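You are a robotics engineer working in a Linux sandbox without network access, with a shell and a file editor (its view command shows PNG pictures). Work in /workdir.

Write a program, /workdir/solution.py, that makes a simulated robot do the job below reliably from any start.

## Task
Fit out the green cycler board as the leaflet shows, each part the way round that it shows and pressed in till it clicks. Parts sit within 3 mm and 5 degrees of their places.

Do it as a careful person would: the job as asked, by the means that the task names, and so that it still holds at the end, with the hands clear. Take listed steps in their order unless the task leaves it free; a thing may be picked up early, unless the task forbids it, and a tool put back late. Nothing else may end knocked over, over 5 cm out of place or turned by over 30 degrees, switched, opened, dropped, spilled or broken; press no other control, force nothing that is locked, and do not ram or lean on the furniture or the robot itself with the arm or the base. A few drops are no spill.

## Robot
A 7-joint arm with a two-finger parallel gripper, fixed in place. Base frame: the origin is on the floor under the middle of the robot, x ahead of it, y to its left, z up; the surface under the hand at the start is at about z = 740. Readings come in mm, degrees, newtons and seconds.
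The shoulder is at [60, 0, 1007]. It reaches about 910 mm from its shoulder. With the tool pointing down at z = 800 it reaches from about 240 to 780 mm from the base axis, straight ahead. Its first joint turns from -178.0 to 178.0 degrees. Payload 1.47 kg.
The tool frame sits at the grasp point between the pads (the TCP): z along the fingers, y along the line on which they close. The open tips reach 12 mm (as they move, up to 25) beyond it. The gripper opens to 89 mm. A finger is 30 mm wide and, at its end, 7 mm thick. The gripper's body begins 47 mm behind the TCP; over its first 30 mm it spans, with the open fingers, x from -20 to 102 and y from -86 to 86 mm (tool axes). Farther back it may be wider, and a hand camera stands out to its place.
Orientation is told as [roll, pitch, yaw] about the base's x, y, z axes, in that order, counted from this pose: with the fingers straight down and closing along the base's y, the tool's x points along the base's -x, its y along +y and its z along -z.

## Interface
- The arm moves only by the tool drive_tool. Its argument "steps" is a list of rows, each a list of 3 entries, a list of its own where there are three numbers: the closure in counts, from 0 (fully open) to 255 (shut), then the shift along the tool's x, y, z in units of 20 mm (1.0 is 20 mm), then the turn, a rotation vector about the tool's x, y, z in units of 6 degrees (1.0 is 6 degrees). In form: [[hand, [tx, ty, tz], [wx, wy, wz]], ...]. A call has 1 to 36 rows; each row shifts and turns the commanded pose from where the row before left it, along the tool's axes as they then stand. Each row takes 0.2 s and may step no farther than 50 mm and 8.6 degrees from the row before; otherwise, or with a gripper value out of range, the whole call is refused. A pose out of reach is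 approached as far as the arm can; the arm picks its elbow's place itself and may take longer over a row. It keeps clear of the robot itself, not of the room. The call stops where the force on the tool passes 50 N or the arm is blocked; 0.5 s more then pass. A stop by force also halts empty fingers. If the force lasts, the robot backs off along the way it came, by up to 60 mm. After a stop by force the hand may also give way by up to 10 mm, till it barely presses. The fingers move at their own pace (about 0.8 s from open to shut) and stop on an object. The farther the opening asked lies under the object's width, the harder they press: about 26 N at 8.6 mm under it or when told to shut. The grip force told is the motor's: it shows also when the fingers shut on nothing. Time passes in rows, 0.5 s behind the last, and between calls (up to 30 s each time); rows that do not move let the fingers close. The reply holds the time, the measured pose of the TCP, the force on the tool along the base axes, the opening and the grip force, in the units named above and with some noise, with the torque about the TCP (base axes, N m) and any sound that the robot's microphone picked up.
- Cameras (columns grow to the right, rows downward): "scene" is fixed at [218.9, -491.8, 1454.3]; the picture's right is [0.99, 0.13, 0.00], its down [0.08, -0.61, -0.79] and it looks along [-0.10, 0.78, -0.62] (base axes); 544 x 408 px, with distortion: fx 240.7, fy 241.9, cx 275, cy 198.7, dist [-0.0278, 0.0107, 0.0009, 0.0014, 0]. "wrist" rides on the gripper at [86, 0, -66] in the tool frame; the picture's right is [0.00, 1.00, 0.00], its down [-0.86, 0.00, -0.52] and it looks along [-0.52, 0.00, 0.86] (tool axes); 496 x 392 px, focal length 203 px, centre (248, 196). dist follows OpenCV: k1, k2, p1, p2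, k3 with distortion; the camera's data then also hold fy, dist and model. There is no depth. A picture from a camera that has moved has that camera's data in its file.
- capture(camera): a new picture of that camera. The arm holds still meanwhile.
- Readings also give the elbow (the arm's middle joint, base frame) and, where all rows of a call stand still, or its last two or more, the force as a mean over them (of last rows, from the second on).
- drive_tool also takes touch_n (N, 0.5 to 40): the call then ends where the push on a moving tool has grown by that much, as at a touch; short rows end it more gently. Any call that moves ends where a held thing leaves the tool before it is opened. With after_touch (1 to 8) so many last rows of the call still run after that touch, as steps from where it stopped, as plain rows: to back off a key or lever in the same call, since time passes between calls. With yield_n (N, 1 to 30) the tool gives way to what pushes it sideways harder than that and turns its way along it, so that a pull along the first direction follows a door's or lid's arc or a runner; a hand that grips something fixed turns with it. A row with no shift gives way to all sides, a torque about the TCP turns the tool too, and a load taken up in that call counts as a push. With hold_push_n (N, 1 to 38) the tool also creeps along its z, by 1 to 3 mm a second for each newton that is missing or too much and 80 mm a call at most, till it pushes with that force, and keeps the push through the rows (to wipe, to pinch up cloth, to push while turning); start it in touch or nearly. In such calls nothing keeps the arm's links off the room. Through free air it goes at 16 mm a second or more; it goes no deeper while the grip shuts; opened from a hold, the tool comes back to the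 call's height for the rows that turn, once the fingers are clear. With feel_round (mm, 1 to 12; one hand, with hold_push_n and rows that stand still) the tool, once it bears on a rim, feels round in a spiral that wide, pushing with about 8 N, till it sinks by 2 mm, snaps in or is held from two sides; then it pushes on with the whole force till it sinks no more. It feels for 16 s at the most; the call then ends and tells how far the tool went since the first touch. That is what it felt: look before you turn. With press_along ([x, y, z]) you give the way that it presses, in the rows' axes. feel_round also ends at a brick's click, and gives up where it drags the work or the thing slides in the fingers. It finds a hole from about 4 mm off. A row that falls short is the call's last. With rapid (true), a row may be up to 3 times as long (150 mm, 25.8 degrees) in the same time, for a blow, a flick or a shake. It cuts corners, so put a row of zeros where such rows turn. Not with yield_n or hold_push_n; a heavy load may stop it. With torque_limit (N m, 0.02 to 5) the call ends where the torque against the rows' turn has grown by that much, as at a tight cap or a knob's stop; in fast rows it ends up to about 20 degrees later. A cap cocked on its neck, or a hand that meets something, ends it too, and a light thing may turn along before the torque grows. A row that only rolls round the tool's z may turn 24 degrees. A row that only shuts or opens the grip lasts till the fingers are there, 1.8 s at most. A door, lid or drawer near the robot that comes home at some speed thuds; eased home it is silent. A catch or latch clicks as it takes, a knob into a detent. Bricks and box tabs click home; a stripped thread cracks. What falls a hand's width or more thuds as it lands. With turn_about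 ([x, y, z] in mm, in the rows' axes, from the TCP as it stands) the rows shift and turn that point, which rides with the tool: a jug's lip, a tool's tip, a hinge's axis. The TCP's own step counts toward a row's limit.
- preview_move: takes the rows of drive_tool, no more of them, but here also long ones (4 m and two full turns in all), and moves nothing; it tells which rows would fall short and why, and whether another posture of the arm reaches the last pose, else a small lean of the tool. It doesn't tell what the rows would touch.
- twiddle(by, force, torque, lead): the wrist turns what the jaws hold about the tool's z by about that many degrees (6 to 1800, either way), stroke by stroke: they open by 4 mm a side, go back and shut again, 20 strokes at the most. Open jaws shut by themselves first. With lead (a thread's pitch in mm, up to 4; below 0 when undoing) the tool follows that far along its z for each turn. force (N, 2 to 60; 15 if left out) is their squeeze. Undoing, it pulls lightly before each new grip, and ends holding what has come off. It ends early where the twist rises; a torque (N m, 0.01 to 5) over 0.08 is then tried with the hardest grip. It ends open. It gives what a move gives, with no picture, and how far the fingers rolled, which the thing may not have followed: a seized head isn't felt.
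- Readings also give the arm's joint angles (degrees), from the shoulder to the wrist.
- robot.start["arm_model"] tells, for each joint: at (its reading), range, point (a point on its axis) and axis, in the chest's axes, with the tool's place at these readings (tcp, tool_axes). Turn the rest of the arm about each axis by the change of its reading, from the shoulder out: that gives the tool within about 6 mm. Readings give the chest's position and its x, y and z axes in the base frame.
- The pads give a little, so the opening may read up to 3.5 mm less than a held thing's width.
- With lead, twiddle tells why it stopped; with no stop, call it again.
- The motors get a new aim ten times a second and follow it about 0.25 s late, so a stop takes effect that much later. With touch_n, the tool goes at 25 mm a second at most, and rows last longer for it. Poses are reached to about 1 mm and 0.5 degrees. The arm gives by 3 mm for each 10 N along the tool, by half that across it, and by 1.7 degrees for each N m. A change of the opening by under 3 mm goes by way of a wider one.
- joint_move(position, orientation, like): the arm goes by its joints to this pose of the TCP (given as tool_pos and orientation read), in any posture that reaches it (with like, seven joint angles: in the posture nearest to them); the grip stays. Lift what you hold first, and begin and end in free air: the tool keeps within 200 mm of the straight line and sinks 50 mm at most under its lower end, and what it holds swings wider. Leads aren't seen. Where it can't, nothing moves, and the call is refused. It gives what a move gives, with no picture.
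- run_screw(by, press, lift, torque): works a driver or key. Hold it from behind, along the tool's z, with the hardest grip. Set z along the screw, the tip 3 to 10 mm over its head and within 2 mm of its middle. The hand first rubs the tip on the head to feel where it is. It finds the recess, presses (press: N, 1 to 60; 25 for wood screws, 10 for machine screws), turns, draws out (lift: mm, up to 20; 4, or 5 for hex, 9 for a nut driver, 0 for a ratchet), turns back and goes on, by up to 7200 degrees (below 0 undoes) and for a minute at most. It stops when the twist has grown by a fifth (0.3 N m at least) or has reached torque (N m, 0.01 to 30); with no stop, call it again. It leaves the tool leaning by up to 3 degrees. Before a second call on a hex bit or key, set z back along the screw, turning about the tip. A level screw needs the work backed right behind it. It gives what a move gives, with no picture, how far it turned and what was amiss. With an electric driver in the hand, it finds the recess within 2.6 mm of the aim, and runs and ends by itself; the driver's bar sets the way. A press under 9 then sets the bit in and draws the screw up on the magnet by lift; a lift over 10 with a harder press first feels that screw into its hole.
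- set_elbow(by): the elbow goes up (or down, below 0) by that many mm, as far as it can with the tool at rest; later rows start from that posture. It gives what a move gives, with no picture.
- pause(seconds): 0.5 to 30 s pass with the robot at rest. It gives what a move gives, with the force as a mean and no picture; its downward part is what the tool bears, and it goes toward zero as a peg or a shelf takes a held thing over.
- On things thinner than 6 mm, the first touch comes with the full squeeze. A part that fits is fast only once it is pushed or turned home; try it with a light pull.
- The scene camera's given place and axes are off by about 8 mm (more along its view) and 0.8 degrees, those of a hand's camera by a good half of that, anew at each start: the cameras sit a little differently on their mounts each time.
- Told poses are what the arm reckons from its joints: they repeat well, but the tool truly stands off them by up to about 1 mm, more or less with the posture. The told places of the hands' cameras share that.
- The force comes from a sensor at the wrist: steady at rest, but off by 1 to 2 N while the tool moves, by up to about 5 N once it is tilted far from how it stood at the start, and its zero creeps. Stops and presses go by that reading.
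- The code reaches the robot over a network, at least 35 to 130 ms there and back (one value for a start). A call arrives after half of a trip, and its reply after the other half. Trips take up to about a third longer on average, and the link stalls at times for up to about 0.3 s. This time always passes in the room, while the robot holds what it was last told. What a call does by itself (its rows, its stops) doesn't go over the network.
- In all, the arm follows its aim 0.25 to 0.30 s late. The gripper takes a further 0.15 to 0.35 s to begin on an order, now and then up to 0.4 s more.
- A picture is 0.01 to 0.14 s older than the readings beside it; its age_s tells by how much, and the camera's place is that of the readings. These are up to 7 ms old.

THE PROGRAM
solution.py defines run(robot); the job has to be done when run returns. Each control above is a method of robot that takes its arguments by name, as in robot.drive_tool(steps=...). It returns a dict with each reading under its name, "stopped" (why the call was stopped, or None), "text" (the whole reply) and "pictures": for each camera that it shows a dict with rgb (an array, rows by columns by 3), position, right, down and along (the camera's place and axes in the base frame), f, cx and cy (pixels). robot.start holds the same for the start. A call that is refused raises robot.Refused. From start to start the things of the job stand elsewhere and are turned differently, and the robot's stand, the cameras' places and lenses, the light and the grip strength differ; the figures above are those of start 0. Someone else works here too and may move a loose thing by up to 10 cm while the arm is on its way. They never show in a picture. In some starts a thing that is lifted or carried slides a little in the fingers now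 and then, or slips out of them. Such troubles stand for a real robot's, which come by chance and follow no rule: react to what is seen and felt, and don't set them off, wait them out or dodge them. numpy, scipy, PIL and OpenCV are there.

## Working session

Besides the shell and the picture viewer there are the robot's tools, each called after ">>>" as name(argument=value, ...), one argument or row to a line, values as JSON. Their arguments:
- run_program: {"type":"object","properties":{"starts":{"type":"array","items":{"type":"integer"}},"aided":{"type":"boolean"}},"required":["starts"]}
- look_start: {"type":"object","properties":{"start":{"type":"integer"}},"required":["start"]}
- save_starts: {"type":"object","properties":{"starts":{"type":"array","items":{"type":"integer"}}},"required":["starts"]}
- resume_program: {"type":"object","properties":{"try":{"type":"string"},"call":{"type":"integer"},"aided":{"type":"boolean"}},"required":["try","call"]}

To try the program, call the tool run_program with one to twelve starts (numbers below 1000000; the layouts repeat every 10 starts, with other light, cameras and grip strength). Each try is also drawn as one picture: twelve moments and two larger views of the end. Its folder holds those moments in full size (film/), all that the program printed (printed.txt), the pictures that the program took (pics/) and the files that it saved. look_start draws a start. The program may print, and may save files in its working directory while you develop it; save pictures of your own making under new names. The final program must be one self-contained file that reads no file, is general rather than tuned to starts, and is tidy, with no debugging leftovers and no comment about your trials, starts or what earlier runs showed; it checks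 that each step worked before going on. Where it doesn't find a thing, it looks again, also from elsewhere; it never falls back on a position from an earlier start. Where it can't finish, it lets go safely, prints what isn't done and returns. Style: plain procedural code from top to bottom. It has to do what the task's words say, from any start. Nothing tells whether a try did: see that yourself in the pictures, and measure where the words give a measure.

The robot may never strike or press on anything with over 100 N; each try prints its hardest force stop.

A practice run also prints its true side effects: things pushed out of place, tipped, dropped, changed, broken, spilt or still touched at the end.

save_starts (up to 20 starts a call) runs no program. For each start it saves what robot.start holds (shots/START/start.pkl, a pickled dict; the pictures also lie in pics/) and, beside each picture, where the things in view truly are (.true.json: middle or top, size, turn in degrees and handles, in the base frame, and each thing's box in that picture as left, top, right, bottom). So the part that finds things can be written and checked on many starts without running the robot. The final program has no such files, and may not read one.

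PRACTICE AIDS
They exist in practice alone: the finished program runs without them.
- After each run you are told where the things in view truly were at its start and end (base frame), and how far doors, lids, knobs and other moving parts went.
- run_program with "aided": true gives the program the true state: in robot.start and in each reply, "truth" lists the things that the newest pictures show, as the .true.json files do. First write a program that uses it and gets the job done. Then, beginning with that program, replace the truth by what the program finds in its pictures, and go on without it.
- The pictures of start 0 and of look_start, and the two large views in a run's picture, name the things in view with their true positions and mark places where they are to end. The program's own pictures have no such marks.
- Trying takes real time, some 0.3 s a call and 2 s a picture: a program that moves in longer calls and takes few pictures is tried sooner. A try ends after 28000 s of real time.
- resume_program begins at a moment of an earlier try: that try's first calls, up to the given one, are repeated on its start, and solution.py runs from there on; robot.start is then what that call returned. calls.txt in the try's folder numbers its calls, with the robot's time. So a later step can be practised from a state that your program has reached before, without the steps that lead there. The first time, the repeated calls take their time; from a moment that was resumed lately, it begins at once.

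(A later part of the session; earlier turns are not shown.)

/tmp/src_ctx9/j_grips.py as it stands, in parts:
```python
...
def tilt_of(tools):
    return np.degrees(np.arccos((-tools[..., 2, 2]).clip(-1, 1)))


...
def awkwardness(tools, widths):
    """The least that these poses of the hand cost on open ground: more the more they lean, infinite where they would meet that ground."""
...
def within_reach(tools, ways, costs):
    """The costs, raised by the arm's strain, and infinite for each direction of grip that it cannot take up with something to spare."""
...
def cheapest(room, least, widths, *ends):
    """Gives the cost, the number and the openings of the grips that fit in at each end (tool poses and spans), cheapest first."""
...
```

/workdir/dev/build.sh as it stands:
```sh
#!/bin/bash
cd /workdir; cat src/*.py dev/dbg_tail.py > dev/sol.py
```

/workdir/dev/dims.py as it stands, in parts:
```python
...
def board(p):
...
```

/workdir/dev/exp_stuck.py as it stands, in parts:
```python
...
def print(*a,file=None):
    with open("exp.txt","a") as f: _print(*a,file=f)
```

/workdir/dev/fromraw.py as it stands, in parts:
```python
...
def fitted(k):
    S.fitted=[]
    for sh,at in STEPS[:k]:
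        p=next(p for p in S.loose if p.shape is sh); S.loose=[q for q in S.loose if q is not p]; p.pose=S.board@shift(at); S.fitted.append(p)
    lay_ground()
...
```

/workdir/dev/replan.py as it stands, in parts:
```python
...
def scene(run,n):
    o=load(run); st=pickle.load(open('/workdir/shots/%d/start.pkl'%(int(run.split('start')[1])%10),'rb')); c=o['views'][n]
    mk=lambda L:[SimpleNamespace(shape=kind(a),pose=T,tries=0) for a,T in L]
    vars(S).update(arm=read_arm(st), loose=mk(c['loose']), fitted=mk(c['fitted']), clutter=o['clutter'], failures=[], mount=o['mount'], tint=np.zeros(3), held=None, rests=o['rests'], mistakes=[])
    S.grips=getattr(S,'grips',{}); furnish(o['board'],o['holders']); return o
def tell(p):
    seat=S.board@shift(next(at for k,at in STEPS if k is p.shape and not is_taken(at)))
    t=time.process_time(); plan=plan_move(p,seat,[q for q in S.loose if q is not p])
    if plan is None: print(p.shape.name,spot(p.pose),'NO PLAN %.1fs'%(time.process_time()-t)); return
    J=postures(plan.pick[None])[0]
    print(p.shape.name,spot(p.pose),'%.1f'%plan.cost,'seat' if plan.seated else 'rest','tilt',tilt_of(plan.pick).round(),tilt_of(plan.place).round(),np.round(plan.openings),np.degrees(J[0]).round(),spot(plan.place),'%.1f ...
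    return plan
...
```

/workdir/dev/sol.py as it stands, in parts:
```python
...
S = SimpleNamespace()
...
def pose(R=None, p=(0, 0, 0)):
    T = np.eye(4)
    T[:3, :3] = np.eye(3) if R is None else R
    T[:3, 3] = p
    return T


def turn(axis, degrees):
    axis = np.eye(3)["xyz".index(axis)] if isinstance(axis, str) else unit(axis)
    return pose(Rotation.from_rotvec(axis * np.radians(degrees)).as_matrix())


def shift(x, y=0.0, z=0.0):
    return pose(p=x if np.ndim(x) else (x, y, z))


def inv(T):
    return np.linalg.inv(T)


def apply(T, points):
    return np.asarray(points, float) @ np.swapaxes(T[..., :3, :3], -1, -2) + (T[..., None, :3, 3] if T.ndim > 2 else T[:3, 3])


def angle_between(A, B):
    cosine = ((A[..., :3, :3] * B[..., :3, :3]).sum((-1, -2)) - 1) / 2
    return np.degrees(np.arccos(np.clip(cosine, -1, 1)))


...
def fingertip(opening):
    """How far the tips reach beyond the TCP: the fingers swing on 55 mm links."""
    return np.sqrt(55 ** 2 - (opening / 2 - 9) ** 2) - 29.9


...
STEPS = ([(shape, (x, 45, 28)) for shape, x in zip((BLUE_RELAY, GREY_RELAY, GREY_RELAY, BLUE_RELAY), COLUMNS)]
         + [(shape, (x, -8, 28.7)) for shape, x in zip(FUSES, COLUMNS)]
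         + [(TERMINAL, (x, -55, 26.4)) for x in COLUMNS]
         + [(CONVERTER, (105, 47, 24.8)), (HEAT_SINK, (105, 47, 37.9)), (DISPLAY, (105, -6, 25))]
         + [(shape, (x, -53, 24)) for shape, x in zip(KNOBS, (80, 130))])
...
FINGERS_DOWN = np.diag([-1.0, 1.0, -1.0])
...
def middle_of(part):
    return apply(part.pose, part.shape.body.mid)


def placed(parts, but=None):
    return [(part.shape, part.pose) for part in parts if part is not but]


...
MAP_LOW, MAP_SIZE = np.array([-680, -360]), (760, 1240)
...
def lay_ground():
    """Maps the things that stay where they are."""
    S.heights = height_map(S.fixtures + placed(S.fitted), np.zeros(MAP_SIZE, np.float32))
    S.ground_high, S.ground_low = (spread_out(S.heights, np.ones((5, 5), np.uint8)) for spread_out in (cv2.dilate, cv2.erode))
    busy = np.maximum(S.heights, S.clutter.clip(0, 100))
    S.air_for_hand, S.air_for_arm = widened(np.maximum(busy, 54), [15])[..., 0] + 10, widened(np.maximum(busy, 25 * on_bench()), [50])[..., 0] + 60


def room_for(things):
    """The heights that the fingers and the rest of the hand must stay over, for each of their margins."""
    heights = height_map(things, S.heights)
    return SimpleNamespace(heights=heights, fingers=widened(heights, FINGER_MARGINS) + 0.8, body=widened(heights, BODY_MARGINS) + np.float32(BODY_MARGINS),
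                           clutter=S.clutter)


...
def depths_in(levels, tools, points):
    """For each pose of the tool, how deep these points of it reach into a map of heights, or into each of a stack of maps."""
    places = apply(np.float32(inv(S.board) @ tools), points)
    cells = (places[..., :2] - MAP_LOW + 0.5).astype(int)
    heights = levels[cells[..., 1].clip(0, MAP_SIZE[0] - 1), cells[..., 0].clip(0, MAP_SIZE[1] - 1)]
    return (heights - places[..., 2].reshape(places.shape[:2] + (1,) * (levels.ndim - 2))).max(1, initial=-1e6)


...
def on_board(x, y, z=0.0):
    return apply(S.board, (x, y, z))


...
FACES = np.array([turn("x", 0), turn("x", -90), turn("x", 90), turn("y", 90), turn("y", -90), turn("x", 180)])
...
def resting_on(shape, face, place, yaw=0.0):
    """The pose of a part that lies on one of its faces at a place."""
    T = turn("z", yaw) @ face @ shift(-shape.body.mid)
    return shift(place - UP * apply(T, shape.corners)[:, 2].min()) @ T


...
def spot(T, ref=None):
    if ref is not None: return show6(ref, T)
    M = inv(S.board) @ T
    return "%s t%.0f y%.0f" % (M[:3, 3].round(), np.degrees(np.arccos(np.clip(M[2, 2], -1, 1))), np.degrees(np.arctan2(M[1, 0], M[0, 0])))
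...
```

```bash
cd /workdir; cat dev/ed.py; cp -r src /tmp/src_c10; cat > dev/onboard.py <<'E'
# onboard.py seed count: a part lands on the board near its seat in any pose that rests on a face or leans; is there a plan?
import sys; sys.path.insert(0,'/workdir/dev')
from replan import *
RUNS='048_start70 048_start71 048_start72 057_start73 057_start74 048_start75 057_start76 048_start77 057_start78 057_start79'.split()
def case(seed):
    rng=np.random.default_rng(seed)
    run=rng.choice(RUNS); scene(run,21); k=rng.choice([3,4,5,6,7,7,8,9,10,11,15,16]); pool=list(S.loose); S.fitted=[]
    for sh,at in STEPS[:k]:
        p=next((p for p in pool if p.shape is sh),None)
        if p: pool=[q for q in pool if q is not p]; p.pose=S.board@shift(at); S.fitted.append(p)
    p=next((p for p in pool if p.shape is STEPS[k][0]),None)
    if p is None: return
    S.loose=pool; lay_ground(); H=S.heights; dense=np.float32(p.shape.skins[1][:,:3]); lean=rng.random()<.4
    for _ in range(3000):
        at=on_board(*STEPS[k][1])+np.r_[rng.normal(0,35,2),0]; face=FACES[rng.choice([1,2,1,2,1,2,3,4,5])]
        if lean: face=pose(Rotation.random(random_state=rng.integers(1e9)).as_matrix())
        T=resting_on(p.shape,face,at,rng.uniform(0,360)); T[2,3]+=depths_in(H,T[None],dense)[0]
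        q=apply(inv(S.board)@T,dense); cell=(q[:,:2]-MAP_LOW+.5).astype(int); h=H[cell[:,1],cell[:,0]]; touch=q[q[:,2]-h<.8]
        m=apply(inv(S.board)@T,p.shape.body.mid)
        if abs(m[0])>150 or abs(m[1])>75 or touch[:,2].min()>17.5 or len(touch)<3: continue
        try: hull=ConvexHull(touch[:,:2]+rng.normal(0,.3,(len(touch),2)))
        except Exception: continue
        if (hull.equations@np.r_[m[:2],1]).max()<(2 if lean else 0): p.pose=T; return run,k,p,lean
if __name__=='__main__':
  for i in (range(int(sys.argv[1]),int(sys.argv[2])) if sys.argv[1]!='-' else map(int,sys.argv[2:])):
    c=case(i)
    if c: print(i,c[0][-1],c[1],'lean' if c[3] else 'flat',end=' '); tell(c[2]); sys.stdout.flush()
E
export OMP_NUM_THREADS=1; (timeout 500 python dev/onboard.py 0 60 > /tmp/ob0 2>&1 &  timeout 500 python dev/onboard.py 60 120 > /tmp/ob1 2>&1; wait); cat /tmp/ob0 /tmp/ob1 | wc -l; grep -h "NO PLAN" /tmp/ob0 /tmp/ob1; tail -3 /tmp/ob0
```

```text
def sub(p,a,b):
    p='/workdir/'+p; s=open(p).read(); assert s.count(a)==1,(p,a,s.count(a)); open(p,'w').write(s.replace(a,b))
def between(p,a,b,new):
    p='/workdir/'+p; s=open(p).read(); i=s.index(a); j=s.index(b,i) if b else len(s); open(p,'w').write(s[:i]+new+s[j:])
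119
12 6 6 flat blue fuse [-54.  75.  37.] t180 y-135 NO PLAN 0.6s
13 8 15 flat red knob [ 50. -43.  26.] t90 y30 NO PLAN 0.7s
20 8 6 flat blue fuse [-43. -24.  37.] t180 y-36 NO PLAN 0.6s
22 7 7 lean green fuse [58. 12. 33.] t97 y131 NO PLAN 0.8s
25 5 4 lean red fuse [-33. -39.  39.] t126 y176 NO PLAN 0.7s
26 8 7 lean green fuse [ -0. -44.  38.] t116 y-29 NO PLAN 0.7s
30 1 5 flat yellow fuse [-69.  20.  37.] t180 y8 NO PLAN 2.0s
36 3 5 lean yellow fuse [-101.  -21.   39.] t122 y68 NO PLAN 0.6s
38 2 7 lean green fuse [-1. 50. 38.] t117 y-130 NO PLAN 0.6s
44 6 4 lean red fuse [-102.   12.   30.] t86 y-154 NO PLAN 0.7s
47 0 10 flat terminal block [-57.   9.  27.] t90 y-159 NO PLAN 1.4s
48 1 7 flat green fuse [  0. -24.  37.] t180 y92 NO PLAN 0.6s
51 3 16 lean white knob [129. -31.  27.] t94 y101 NO PLAN 0.7s
57 0 10 flat terminal block [-11.  18.  24.] t90 y101 NO PLAN 1.2s
68 4 7 flat green fuse [-12.  18.  30.] t90 y-132 NO PLAN 0.5s
72 9 15 lean red knob [58.  8. 26.] t87 y47 NO PLAN 1.5s
79 1 16 lean white knob [ 90. -42.  26.] t87 y145 NO PLAN 0.7s
81 0 7 lean green fuse [ 11. -35.  40.] t134 y74 NO PLAN 0.6s
82 7 16 flat white knob [107. -40.  26.] t90 y-56 NO PLAN 0.5s
83 7 6 lean blue fuse [-67.   7.  40.] t131 y9 NO PLAN 0.6s
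88 5 5 flat yellow fuse [-49.  12.  37.] t180 y47 NO PLAN 0.6s
98 3 16 flat white knob [112. -39.  26.] t90 y149 NO PLAN 0.6s
100 7 15 flat red knob [52. 38. 26.] t90 y-88 NO PLAN 0.6s
101 3 16 lean white knob [134.  17.  31.] t113 y-152 NO PLAN 0.6s
108 0 15 flat red knob [ -1. -33.  26.] t90 y10 NO PLAN 0.6s
111 4 4 lean red fuse [-102.   17.   41.] t142 y50 NO PLAN 0.6s
112 1 4 flat red fuse [-98.  20.  30.] t90 y-76 NO PLAN 0.6s
116 2 5 flat yellow fuse [-107.   15.   30.] t90 y166 NO PLAN 0.6s
57 0 10 flat terminal block [-11.  18.  24.] t90 y101 NO PLAN 1.2s
58 5 6 flat blue fuse [-79. -33.  30.] t90 y-174 15.3 seat tilt 60.0 30.0 [14. 19.] [  18.   48.   -9.   89.   47.   94. -152.] [-9. -8. 66.] t150 y-0 0.7s
59 7 9 flat terminal block [-97. -44.  27.] t90 y99 10.9 rest tilt 30.0 60.0 [22. 27.] [ 44.  28.   1. 108.  -5.  74.  -6.] [-304.   12.   43.] t120 y30 1.6s
```

```bash
cd /workdir; cat >> src/j_grips.py <<'E'


def pinches(part, R):
    """The ways to get some of a part between pads that are turned like this: rows of the tool's pose, the width and the pose to which the part
    turns between them, the span that they must clear, and how poor the hold is."""
    skin, body, middle = part.shape.skins[1], part.shape.body, middle_of(part)
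    on_body = (np.abs(skin[:, :3] - body.mid) < body.half + 0.01).all(1)
    points, normals = apply(part.pose, skin[:, :3]) - middle, skin[:, 3:6] @ part.pose[:3, :3].T
    (x, y, z), facing = (points @ R).T, normals @ R[:, 1] * on_body
    aside, tip = (column.reshape(-1, 1) for column in np.meshgrid(range(-24, 25, 4), z[on_body].min() + np.array([4, 6, 8, 10, 13, 17, 22])))
    under = (np.abs(x - aside) < 14.5) & (z < tip - 0.5)
    firm = np.minimum(under @ (skin[:, 6] * (facing > 0.8)), under @ (skin[:, 6] * (facing < -0.8)))
    swept = (z < tip + 1.5) & ((x - aside > -17) | (R[2, 0] < -0.1)) & ((x - aside < 17) | (R[2, 0] > 0.1))
    normal, skew = normals[facing.argmax()], np.degrees(np.arccos(min(facing.max(), 1)))
    width, square = np.ptp(points[on_body] @ normal).round(), turn(np.cross(normal, R[:, 1]) + 1e-9, skew) @ shift(-middle) @ part.pose
    for n in np.flatnonzero(firm > 16):
        low, high = y[swept[n]].min(), y[swept[n]].max()
        tool = pose(R, middle + R @ (aside[n, 0], (low + high) / 2, tip[n, 0] - fingertip(width)))
        yield tool, width, shift(middle + R[:, 1] * (low + high) / 2) @ square, high - low, 60 / firm[n] + (skew / 20) ** 2 + abs(aside[n, 0]) / 40


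def plan_pinch(part, others):
    """The best way to lift out a part that offers none of the plain grips."""
    turns = [(turn("z", toward) @ turn("y", lean) @ turn("z", roll))[:3, :3] @ FINGERS_DOWN
             for lean in (0, 15, 30, 45) for toward in range(0, 360 if lean else 1, 30) for roll in range(0, 360, 15)]
    rows = [(*row, way) for way, R in enumerate(turns) if abs(R[2, 1]) < 0.55 for row in pinches(part, R)]
    tools, widths, squares, spans, prices, ways = map(np.array, zip(*rows))
    least = within_reach(tools, ways, awkwardness(tools, widths) + prices)
    for cost, n, openings in cheapest(room_for(placed(others)), least, widths, (tools, spans - 1)):
        return SimpleNamespace(cost=cost, pick=tools[n], width=widths[n], grip=inv(squares[n]) @ tools[n], openings=openings, seated=False)
    return None
E
dev/build.sh; cat > /tmp/t4.py <<'E'
import sys; sys.path.insert(0,'/workdir/dev')
from onboard import *
def pin(tag,p):
    t=time.process_time(); plan=plan_pinch(p,[q for q in S.loose if q is not p])
    if plan is None: print(tag,p.shape.name,spot(p.pose),'NONE %.1fs'%(time.process_time()-t)); return
    print(tag,p.shape.name,spot(p.pose),'cost %.1f tilt %.0f w %.0f open %.1f skew %.0f'%(plan.cost,tilt_of(plan.pick),plan.width,plan.openings[0],angle_between(plan.pick@inv(plan.grip),p.pose)),'%.1fs'%(time.process_time()-t)); sys.stdout.flush()
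if __name__=='__main__':
  for a in sys.argv[1:]:
    if a[0]=='r':
        scene('061_start'+a[1:],0); pin(a,[p for p in S.loose if p.shape.name==('display' if a=='r93' else 'yellow fuse')][0])
    else: pin(a,case(int(a))[2])
E
export OMP_NUM_THREADS=1; (timeout 550 python /tmp/t4.py r91 $(grep -h "NO PLAN" /tmp/ob0 | cut -d' ' -f1) > /tmp/p0 2>&1 & timeout 550 python /tmp/t4.py r93 $(grep -h "NO PLAN" /tmp/ob1 | cut -d' ' -f1) > /tmp/p1 2>&1; wait); cat /tmp/p0 /tmp/p1
```

```text
r91 yellow fuse [-71.  12.  37.] t179 y150 cost 1.2 tilt 0 w 9 open 19.0 skew 1 1.4s
12 blue fuse [-54.  75.  37.] t180 y-135 cost 1.2 tilt 0 w 9 open 19.0 skew 0 1.7s
13 red knob [ 50. -43.  26.] t90 y30 cost 2.9 tilt 15 w 17 open 25.0 skew 15 2.5s
20 blue fuse [-43. -24.  37.] t180 y-36 cost 0.5 tilt 0 w 9 open 21.0 skew 6 1.3s
22 green fuse [58. 12. 33.] t97 y131 cost 0.6 tilt 0 w 21 open 43.0 skew 7 1.4s
25 red fuse [-33. -39.  39.] t126 y176 cost 0.2 tilt 0 w 9 open 20.0 skew 4 1.3s
26 green fuse [ -0. -44.  38.] t116 y-29 cost 0.4 tilt 15 w 9 open 19.0 skew 1 1.3s
30 yellow fuse [-69.  20.  37.] t180 y8 cost 1.9 tilt 0 w 29 open 39.0 skew 8 1.6s
36 yellow fuse [-101.  -21.   39.] t122 y68 cost 0.5 tilt 0 w 9 open 19.0 skew 4 1.3s
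38 green fuse [-1. 50. 38.] t117 y-130 cost 7.4 tilt 45 w 21 open 41.0 skew 6 4.1s
44 red fuse [-102.   12.   30.] t86 y-154 cost 0.7 tilt 0 w 21 open 42.0 skew 5 1.5s
47 terminal block [-57.   9.  27.] t90 y-159 cost 6.7 tilt 15 w 18 open 34.0 skew 26 3.8s
48 green fuse [  0. -24.  37.] t180 y92 cost 0.7 tilt 0 w 9 open 19.0 skew 2 1.5s
51 white knob [129. -31.  27.] t94 y101 cost 2.0 tilt 15 w 17 open 27.0 skew 1 1.7s
57 terminal block [-11.  18.  24.] t90 y101 cost 6.3 tilt 15 w 18 open 33.0 skew 15 3.9s
r93 display [301. 212.   4.] t28 y-157 cost 7.7 tilt 45 w 14 open 25.0 skew 34 1.9s
68 green fuse [-12.  18.  30.] t90 y-132 cost 6.7 tilt 15 w 9 open 20.0 skew 29 4.7s
72 red knob [58.  8. 26.] t87 y47 cost 4.1 tilt 0 w 17 open 33.0 skew 32 2.5s
79 white knob [ 90. -42.  26.] t87 y145 cost 4.2 tilt 45 w 20 open 25.0 skew 5 2.4s
81 green fuse [ 11. -35.  40.] t134 y74 cost 0.6 tilt 0 w 9 open 19.0 skew 5 1.2s
82 white knob [107. -40.  26.] t90 y-56 cost 2.1 tilt 0 w 17 open 27.0 skew 4 1.7s
83 blue fuse [-67.   7.  40.] t131 y9 cost 2.0 tilt 15 w 9 open 22.0 skew 12 1.6s
88 yellow fuse [-49.  12.  37.] t180 y47 cost 1.0 tilt 0 w 9 open 19.0 skew 2 1.6s
98 white knob [112. -39.  26.] t90 y149 cost 1.9 tilt 0 w 17 open 30.0 skew 15 1.7s
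100 red knob [52. 38. 26.] t90 y-88 cost 1.5 tilt 0 w 17 open 27.0 skew 2 1.4s
101 white knob [134.  17.  31.] t113 y-152 NONE 2.5s
108 red knob [ -1. -33.  26.] t90 y10 cost 2.0 tilt 0 w 17 open 29.0 skew 10 1.5s
111 red fuse [-102.   17.   41.] t142 y50 cost 0.6 tilt 0 w 9 open 21.0 skew 8 1.2s
112 red fuse [-98.  20.  30.] t90 y-76 cost 2.2 tilt 0 w 9 open 19.0 skew 1 2.0s
116 yellow fuse [-107.   15.   30.] t90 y166 cost 1.9 tilt 0 w 21 open 41.0 skew 14 1.8s
```

```bash
cd /workdir; wc -l src/*.py; cat src/k_job.py
```

```text
   166 src/a_shapes.py
   123 src/b_edges.py
    29 src/c_hand.py
   107 src/d_board.py
    89 src/d_parts.py
   153 src/e_arm.py
   124 src/f_colours.py
   285 src/g_find.py
   218 src/h_room.py
   210 src/i_look.py
   248 src/j_grips.py
   449 src/k_job.py
  2201 total


# ---------------------------------------------------------------- the job

PUSH, MOST_JOLTS = 22, 8


def holds(plan):
    return plan.width - 4.5 < S.opening < plan.width + 2.5


def back_off(opening):
    """Lets go and draws the fingers out."""
    S.held, start = None, S.tool
    set_opening(opening)
    move(start, raised(start, 42), stride=12)


def lower():
    """Lowers what the hand holds until it rests on something."""
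    move(shift(0, 0, S.board[2, 3] - S.tool[2, 3]) @ S.tool, stride=5, touch_n=4)


def ease(idle):
    """Gives way to the force on the tool until little of it is left."""
    for _ in range(3):
        force = S.force - idle
        if np.linalg.norm(force) > 4:
            move(shift(0.12 * (force + S.tool[:3, 2] * (force @ S.tool[:3, 2]))) @ S.tool, stride=2)


def overhang(part):
    """The shift that takes a part out from under the board's edge, where it may lie with a corner."""
    points, half = apply(inv(S.board) @ part.pose, part.shape.rim), BOARD.pieces[0].half[:2]
    axis = np.argmax(np.abs(points.mean(0)[:2]) - half)
    inside = half + 1.5 - np.abs(points[points[:, 2] < 14.5, :2])
    return S.board[:3, axis] * np.sign(points[:, axis].mean()) * min(inside[inside.min(1) > 0, axis].max(initial=0), 9)


def still_there(part, plan):
    """Takes a last look at a part from over it. Whether it lies as it did, as far as that view can tell."""
    before, view = part.pose, stage(photograph())
    review(view)
    if not any(other is part for other in S.loose):
        return False
    if not track(part, view) and borne_out(part, view) != 0:
        part.sure, part.views = 0.6, [view]
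        S.failures.append(plan.pick)
        return False
    if not part.shape.round and len(part.views) > 2 and not getattr(part, "checked", False):
        tracked, part.checked = part.pose, True
        refit(part, part.views)
        part.pose = tracked if same_pose(part.shape, tracked, part.pose, 2.5, 8) else part.pose
    return same_pose(part.shape, before, part.pose, 2, 5)


def allow_for_skew(part, plan, goal):
    """Tells from the opening how far a part that was taken askew has turned in between the fingers."""
    square = goal @ inv(plan.grip)
    poses = nudged(square, np.linspace(0, 1, 13)[:, None] * offset(square, part.pose))
    spans = np.ptp(apply(poses, part.shape.corners) @ goal[:3, 1], axis=1)
    best = np.abs(spans - S.opening).argmin()
    plan.grip, plan.width = inv(poses[best]) @ goal, spans[best]


def burdened(idle):
    """Whether more hangs on the hand than a part."""
    return idle.force[2] - S.force[2] > 2.2 or np.linalg.norm(S.torque - idle.torque) > 0.2


def comes_free(part, plan, idle):
    """Lifts a gripped part. Whether it is clear of what it lay on. One that sticks in its holder is left to draw out under the holder's weight."""
    start, out, patience = S.tool, shift(overhang(part)), 80
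    for goals in ([out @ raised(start, 1), out @ raised(start, 16)], [out @ raised(start, 28)]):
        if drive(rows_through(goals, 4) + still(4))["stopped"]:
            return False
        if burdened(idle) or out[:3, 3].any() or np.linalg.norm(S.torque - idle.torque) > 0.12: note("lifted", out[:3, 3].round(1), S.opening, (S.force - idle.force).round(1), "%.2f" % np.linalg.norm(S.torque - idle.torque))  #DEV
        while patience and holds(plan) and burdened(idle) and idle.force[2] - S.force[2] < 11:
            take_reading(S.robot.pause(seconds=5))
            patience -= 1
            if patience % 10 == 9: note("hang", S.force.round(1), S.opening)  #DEV
        if burdened(idle) or not holds(plan):
            return False
    return True


def holder_of(part):
    """The holder in whose foam a part has its pins, or None."""
    for holder in S.holders:
        T = inv(holder) @ part.pose
        sunk = (np.abs(apply(T, part.shape.corners)) < HOLDER_EDGE - 4).all(1)
        if sunk.any() and T[2, 2] > 0.98 and not part.shape.round:
            return holder
    return None


def wedged(part):
    """Whether a part has its pins in a holder without sitting squarely on it. A hard grip would only jam it further."""
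    if holder_of(part) is None:
        return False
    T = inv(holder_of(part)) @ part.pose
    return np.abs(T[:2, 0]).min() > 0.05 or (np.abs(apply(T, part.shape.corners)) > HOLDER_EDGE + 4)[:, :2].any()


def rattle(plan):
    """Works a part loose between slack fingers, which nudge it upward from either side in turn."""
    note("rattle")  #DEV
    set_opening(plan.width + 2.5)
    drive([[S.closure, [0, side, down], [0, 0, 0]] for side, down in ((0.2, -0.3), (-0.2, 0.3), (-0.2, -0.3), (0.2, 0.3)) * 27])


def handiest(part, tools, opening, prices):
    """The best of these poses of the hand at a part, for the arm and for the things round it; None if none will do."""
    costs = prices + crowding(room_for(placed(S.loose, part)), shift(0, 0, 2) @ tools, opening)
    costs = within_reach(tools, np.arange(len(tools)), costs)
    return tools[np.argmin(costs)] if np.isfinite(costs.min()) else None


def pry(part, holder):
    """Pushes a part that sticks in a holder lengthwise toward the holder's middle with one finger, while the other pins the holder down."""
    T, length = inv(holder) @ part.pose, 2 * part.shape.body.half[0]
    between = T[:2, 3] - 8 * np.sign(T[:2, 0] @ T[:2, 3]) * T[:2, 0]
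    over = holder @ shift(*between, HOLDER_EDGE[2] + 2) @ turn("z", np.degrees(np.arctan2(T[1, 0], T[0, 0])))
    tools = np.array([over @ turn("z", a) @ pose(FINGERS_DOWN) @ turn("y", lean) @ shift(0, 0, -fingertip(length + 20))
                      for a in (-90, 90) for lean in (-12, -6, 0, 6, 12)])
    goal = handiest(part, tools, length + 20, tilt_of(tools) / 20)
    aim_opening(length + 20)
    note("pry", None if goal is None else spot(goal))  #DEV
    if goal is not None and travel(shift(0, 0, part.shape.height + 12) @ goal):
        move(shift(0, 0, -6) @ goal, stride=2, touch_n=4)
        if alike(S.tool, goal, 4):
            for gap, rows in ((20, 8), (10, 20), (4, 20)):
                aim_opening(length + gap)
                drive(still(rows), hold_push_n=15)
                note("pinch", gap, S.opening, spot(S.tool, goal), S.force.round(1))  #DEV
        aim_opening(length + 20)
        move(shift(0, 0, 5) @ S.tool)
        back_off(length + 20)
    part.sure, part.views = 0.6, []


def grasp(part, plan, goal, idle):
    """Shuts the fingers on a part and lifts it. Whether it is in the hand."""
    set_opening(0)
    if abs(S.opening - plan.width) > 1: note("shut", S.opening, plan.width, S.force.round(1))  #DEV
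    if S.opening > plan.width + 1.5 and not plan.seated and not part.shape.round:
        allow_for_skew(part, plan, goal)
    if not holds(plan):
        return False
    S.held, plan.grip, start = part, plan.grip @ inv(goal) @ S.tool, S.tool
    S.load = inv(plan.grip)
    if comes_free(part, plan, idle):
        return True
    if holds(plan):
        move(raised(start, 1.5), stride=4)
    return False


def pick_up(part, plan):
    """Takes a part as planned. Whether it is in the hand."""
    before, tips = part.pose, apply(plan.pick, finger_points(plan.openings[0], 99))
    height = max(apply(before, part.shape.corners)[:, 2].max() + 12 - tips[:, 2].min(), 20)
    aim_opening(plan.openings[0])
    if not travel(raised(plan.pick, height)):
        S.failures.append(plan.pick)
        return False
    if not still_there(part, plan):
        return False
    goal = shift(middle_of(part) - apply(before, part.shape.body.mid)) @ plan.pick if part.shape.round else part.pose @ inv(before) @ plan.pick
    move(raised(goal, height - 8))
    settle(raised(goal, height - 8), 0.5)
    drive(still(3))
    idle = SimpleNamespace(force=S.force, torque=S.torque)
    move(goal, stride=5, touch_n=6)
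    if not alike(S.tool, goal, 1.5): note("down", show6(goal, S.tool), S.force.round(1))  #DEV
    if alike(S.tool, goal, 2.5) and part.tries < 3 and wedged(part):
        rattle(plan)
    elif alike(S.tool, goal, 2.5) and grasp(part, plan, goal, idle):
        return True
    else:
        S.failures.append(plan.pick)
    back_off(plan.openings[0])
    part.sure, part.views = 0.6, []
    return False


def hover_over(part, plan, height):
    """Brings the held part over its place and sees how it sits in the hand. Gives the view, or None if the part is not there."""
    if not travel(shift(0, 0, height) @ plan.target @ plan.grip) or not holds(plan):
        return None
    view = stage(photograph())
    plan.grips = fit_in_hand(part, view, plan.grip)
    plan.grip = plan.grips[0]
    return view


def set_down_at(part, plan):
    """Sets the held part down at a rest, and looks how it lies."""
    taken = plan.grip
    if hover_over(part, plan, 22) is None:
        return False
    goal = plan.target @ plan.grip if angle_between(taken, plan.grip) < 15 else plan.target @ taken
    goal = shift(UP * (apply(plan.target, part.shape.corners)[:, 2].min() - apply(goal @ inv(plan.grip), part.shape.corners)[:, 2].min())) @ goal
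    move(shift(0, 0, 7) @ goal, stride=10)
    move(shift(0, 0, -4) @ goal, stride=2, touch_n=3)
    note("set down", show6(goal, S.tool)[:3], S.force.round(1))  #DEV
    part.pose = set_down(part.shape, (S.tool @ inv(plan.grip))[None])[0]
    back_off(plan.openings[1])
    part.views, part.checked = [], True
    part.sure, part.lead = (1, 1) if track(part, stage(photograph())) else (0.6, 0)
    return True


def put_away(part, plan):
    """Sets down a held part that cannot go where it was to go, to be looked at anew."""
    part.pose, shape, others = S.tool @ inv(plan.grip), part.shape, [other for other in S.loose if other is not part]
    faces = steady_faces(shape)
    costs = awkwardness(np.array([resting_on(shape, face, S.board[:3, 3] + UP) @ plan.grip for face in faces]), np.full(len(faces), plan.width))
    for face in faces[np.argsort(costs)[:np.isfinite(costs).sum()]]:
        rest = choose_rest(room_for(placed(others)), part, others, face, *[(plan.grip, plan.width)] * 2) if holds(plan) else None
        if rest is not None:
            plan.target, plan.openings = rest[0] @ inv(plan.grip), (0, rest[1])
            if set_down_at(part, plan):
                part.lead = 0
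                return
    if holds(plan):
        over = aloft(pose(S.tool[:3, :3], min(S.rests, key=lambda rest: np.linalg.norm(rest - S.board[:3, 3]), default=on_board(0, -130))))
        if not travel(over):
            pass_through([aloft(S.tool), over])
        lower()
    part.pose = S.tool @ inv(plan.grip)
    back_off(min(plan.width + 12, OPENINGS[-1]))
    lose(part)


def feel_in(part, plan, goal):
    """Lowers the held part to its seat, feeling for the socket, and presses. Whether it clicked in."""
    entry, latched, over = part.shape.entry, S.latched, shift(0, 0, part.shape.entry + 4) @ goal
    move(shift(0, 0, 6) @ over, over, stride=8)
    settle(over)
    idle = S.force
    move(shift(0, 0, -1) @ goal, stride=2, touch_n=4)
    note("touch", spot(S.tool, goal) @ np.kron(np.eye(2), goal[:3, :3].T @ S.board[:3, :3]), S.force.round(1), S.latched - latched)  #DEV
    if S.latched <= latched and (S.tool - goal)[2, 3] > 1.5:
        drive(still(10), hold_push_n=12, feel_round=4, press_along=(-UP @ S.tool[:3, :3]).tolist())
        note("felt", spot(S.tool, goal) @ np.kron(np.eye(2), goal[:3, :3].T @ S.board[:3, :3]), S.force.round(1), S.latched - latched)  #DEV
    if S.latched <= latched and (S.tool - goal)[2, 3] < entry - 1:
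        move(shift(0, 0, -9 - (S.tool - goal)[2, 3]) @ S.tool, stride=1, touch_n=PUSH)
        note("pushed", spot(S.tool, goal) @ np.kron(np.eye(2), goal[:3, :3].T @ S.board[:3, :3]), S.force.round(1), S.latched - latched)  #DEV
    ease(idle)
    if S.latched > latched:
        return True
    move(shift(0, 0, entry + 10 - (S.tool - goal)[2, 3]) @ S.tool, stride=4)
    return False


def press_in(part, plan):
    """Puts the held part into its socket, trying in turn the two grips that its picture allows. Whether it went in."""
    taken, tried, room = plan.grip, [], room_for(placed(S.loose, part))
    for _ in range(2):
        plan.grip = taken
        view = hover_over(part, plan, part.shape.entry + 14)
        if view is None or len(plan.grips) < 2:
            break
        tried.append(min(plan.grips, key=lambda grip: sum(alike(grip, other, 2) for other in tried)))
        goal = board_here(view) @ inv(S.board) @ plan.target @ tried[-1]
        if depths_in(room.fingers, goal[None], finger_points(plan.width, 4))[0, 0] < 2 and feel_in(part, plan, goal):
            return True
    return False


def standing(part, seat):
    """Looks how far a part stands over its seat; None if it is not in that seat the right way round."""
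    view, shape = stage(photograph()), part.shape
    part.pose = board_here(view) @ inv(S.board) @ seat
    views = close_views([view], part)
    if not views:
        return None
    Ts = np.array([part.pose @ shift(0, 0, z) @ turn("z", a) for z in np.arange(0, shape.entry + 1, 1.5) for a in (0, 180)])
    S.held = part
    T = best_of(views, shape, Ts, 1, True)
    fit = judge(views, shape, refine(views, shape, T, [2, 2, 2], (T[0], stiffness((0.3, 0.3, 2), 0.6))))
    S.held = None
    note("standing", spot(fit.pose, part.pose)[[0, 1, 2, 5]], "c%.2f e%.2f" % (fit.colour, fit.edges))  #DEV
    keep_fit(view, fit)  #DEV
    return (fit.pose - part.pose)[2, 3] if fit.sure > 0.55 and same_pose(shape, part.pose, fit.pose, 15, 10) else None


def press_on(part, seat):
    """Presses on a part with the shut fingertips, held across it."""
    top = apply(seat, (0, 0, part.shape.height))
    tools = np.array([shift(top + UP * fingertip(0)) @ pose(S.board[:3, :3]) @ turn("z", a) @ pose(FINGERS_DOWN) for a in range(0, 360, 30)])
    goal = handiest(part, tools, 0, np.abs(tools[:, :3, 0] @ S.board[:3, 0]))
    aim_opening(0)
    if goal is not None and travel(shift(0, 0, part.shape.entry + 8) @ goal):
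        drive(still(3))
        move(shift(0, 0, -1) @ goal, stride=3, touch_n=4)
        move(shift(0, 0, -11 - (S.tool - goal)[2, 3]) @ S.tool, stride=1, touch_n=PUSH + 6)
        note("pressed on", spot(S.tool, goal), S.force.round(1), S.latched, len(S.fitted))  #DEV
        move(shift(0, 0, 20) @ S.tool, stride=10)
        back_off(60)


def make_fast(part, seat, latched):
    """Makes sure, by eye and by ear, that a part which stands in its socket is home: more must be latched than before."""
    height = standing(part, seat)
    for _ in range(2):
        if height is not None and (S.latched <= latched or height > 2.5):
            press_on(part, seat)
            height = standing(part, seat)
    if height is None or height > 2.5:
        part.sure, part.views = 0.6, []
        return False
    S.loose, S.jolts, part.pose = [other for other in S.loose if other is not part], 0, seat
    S.fitted.append(part)
    lay_ground()
    return True


def carry_out(part, plan, seat):
    """Makes one planned move. Whether the part is fitted after it."""
    grips = S.grips[part.shape.name]
    plan.width, plan.grip = grips.widths[plan.number], grips.tools[plan.number]
    plan.target = plan.place @ inv(plan.grip)
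    note("plan", part.shape.name, "%.1f" % plan.cost, "seat" if plan.seated else "rest", spot(part.pose), "tilt", tilt_of(plan.pick).round(), tilt_of(plan.place).round(), np.round(plan.openings, 1), "carry %.1f press %.1f" % (grips.carry[plan.number], grips.press[plan.number]))  #DEV
    if not pick_up(part, plan):
        return False
    latched = S.latched
    if plan.seated and press_in(part, plan):
        back_off(plan.openings[1])
        return make_fast(part, seat, latched)
    if plan.seated or not set_down_at(part, plan):
        S.failures += [plan.place] if holds(plan) else []
        put_away(part, plan)
    return False


def in_the_way(part, seat):
    """The loose parts that lie on the board near a seat."""
    return [other for other in S.loose if other is not part and (np.abs(apply(inv(S.board), middle_of(other))[:2]) < BOARD.pieces[0].half[:2] + 5).all()
            and np.linalg.norm((middle_of(other) - seat[:3, 3])[:2]) < 110 and other.tries < 4]


def fit_part(shape, seat):
    """Brings a part of this kind to its seat. Whether it is fitted."""
    S.failures = []
    for _ in range(20):
        if S.traces or not any(part.shape is shape for part in S.loose):
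            look_again(shape)
        choice = [part for part in S.loose if part.shape is shape]
        if not choice or min(part.tries for part in choice) > 12 or S.jolts >= MOST_JOLTS:
            return False
        part = min(choice, key=lambda part: (np.linalg.norm(middle_of(part) - seat[:3, 3]) > 40, part.tries // 3, -part.pose[2, 2]))
        mover = next(iter(in_the_way(part, seat)), part)
        mover.tries += 1
        if not examine(mover):
            continue
        if mover is part and part.tries < 7 and np.linalg.norm((part.pose - seat)[:2, 3]) < 2 and same_pose(shape, part.pose, seat, 14, 8):
            latched = S.latched
            press_on(part, seat)
            if make_fast(part, seat, latched - 1):
                return True
            continue
        if mover.tries in (4, 6, 8, 10) and holder_of(mover) is not None:
            pry(mover, holder_of(mover))
            continue
        home = seat if mover is part else S.board @ shift(next(at for kind, at in STEPS if kind is mover.shape))
        plan = plan_move(mover, home, [other for other in S.loose if other is not mover], mover is not part)
        if plan is None:
            note("no plan", mover.shape.name, spot(mover.pose))  #DEV
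            mover.sure = min(mover.sure, 0.7)
        elif carry_out(mover, plan, seat):
            return True
    return False


def is_taken(at):
    return any(np.linalg.norm(part.pose[:3, 3] - on_board(*at)) < 5 for part in S.fitted)


def is_fitted(shape):
    return any(part.shape is shape for part in S.fitted)


def check_board():
    """While fewer parts are latched than fitted: strikes off those that are no longer in their seats, and presses on the others."""
    views = [view for x in (-90, 0, 90) for view in looks_at(on_board(x, 0, 40), [(90, 25)], 180, 120)]
    exposed = [part for part in S.fitted if not (part.shape is CONVERTER and is_fitted(HEAT_SINK))]
    for part in [part for part in exposed if sum(gone(part, view) for view in views) > 1]:
        note("looks gone", part.shape.name)  #DEV
        if S.latched < len(S.fitted):
            lose(part)
    lay_ground()
    for part in exposed[::-1]:
        if S.latched < len(S.fitted) and is_taken(apply(inv(S.board), part.pose[:3, 3])) and S.jolts < MOST_JOLTS:
            press_on(part, part.pose)
    note("checked", len(S.fitted), S.latched)  #DEV


def take_bearings(start):
    """Finds the board, the holders, the parts and the free places on the bench. Whether the board was found."""
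    views = find_board(start)
    if views is None:
        return False
    views += survey(0)
    furnish(S.board, find_holders(views))
    views = [stage(view) for view in views]
    take_stock(views, BENCH, 0.55)
    S.clutter = map_clutter(views)
    S.rests = find_rests(views)
    lay_ground()
    note("stock", len(S.loose), len(S.rests), show6(np.eye(4), S.mount))  #DEV
    return True


def fit_out():
    """Goes through the leaflet's steps, and once more through those that are left."""
    for _ in range(2):
        for part in S.loose:
            part.tries = 0
        for shape, at in STEPS:
            if not is_taken(at) and (shape is not HEAT_SINK or is_fitted(CONVERTER)) and S.jolts < MOST_JOLTS:
                note("==== step", [a for _, a in STEPS].index(at), shape.name)  #DEV
                fit_part(shape, S.board @ shift(at))
        check_board()
        if len(S.fitted) == len(STEPS):
            return


def run(robot):
    vars(S).update(robot=robot, arm=read_arm(robot.start), bias=np.zeros(3), pictures=0, closure=0, latched=0, jolts=0, mount=np.eye(4), tint=np.zeros(3),
                   held=None, loose=[], fitted=[], mistakes=[], traces=[], failures=[], grips={}, clutter=np.zeros(MAP_SIZE, np.float32))
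    take_reading(robot.start)
    try:
        if not take_bearings(robot.start):
            print("Not done: the board was not found, so no part is fitted.")
            return
        fit_out()
    except (robot.Refused, ValueError) as trouble:
        import traceback; note(traceback.format_exc())  #DEV
        print(f"Stopped early: {trouble}")
        if S.held:
            lower()
            back_off(min(S.opening + 12, OPENINGS[-1]))
    move(aloft(S.tool))
    for shape, at in STEPS:
        if not is_taken(at):
            print(f"Not done: the {shape.name} at x = {at[0]}, y = {at[1]} mm on the board.")
    finish()  #DEV
```

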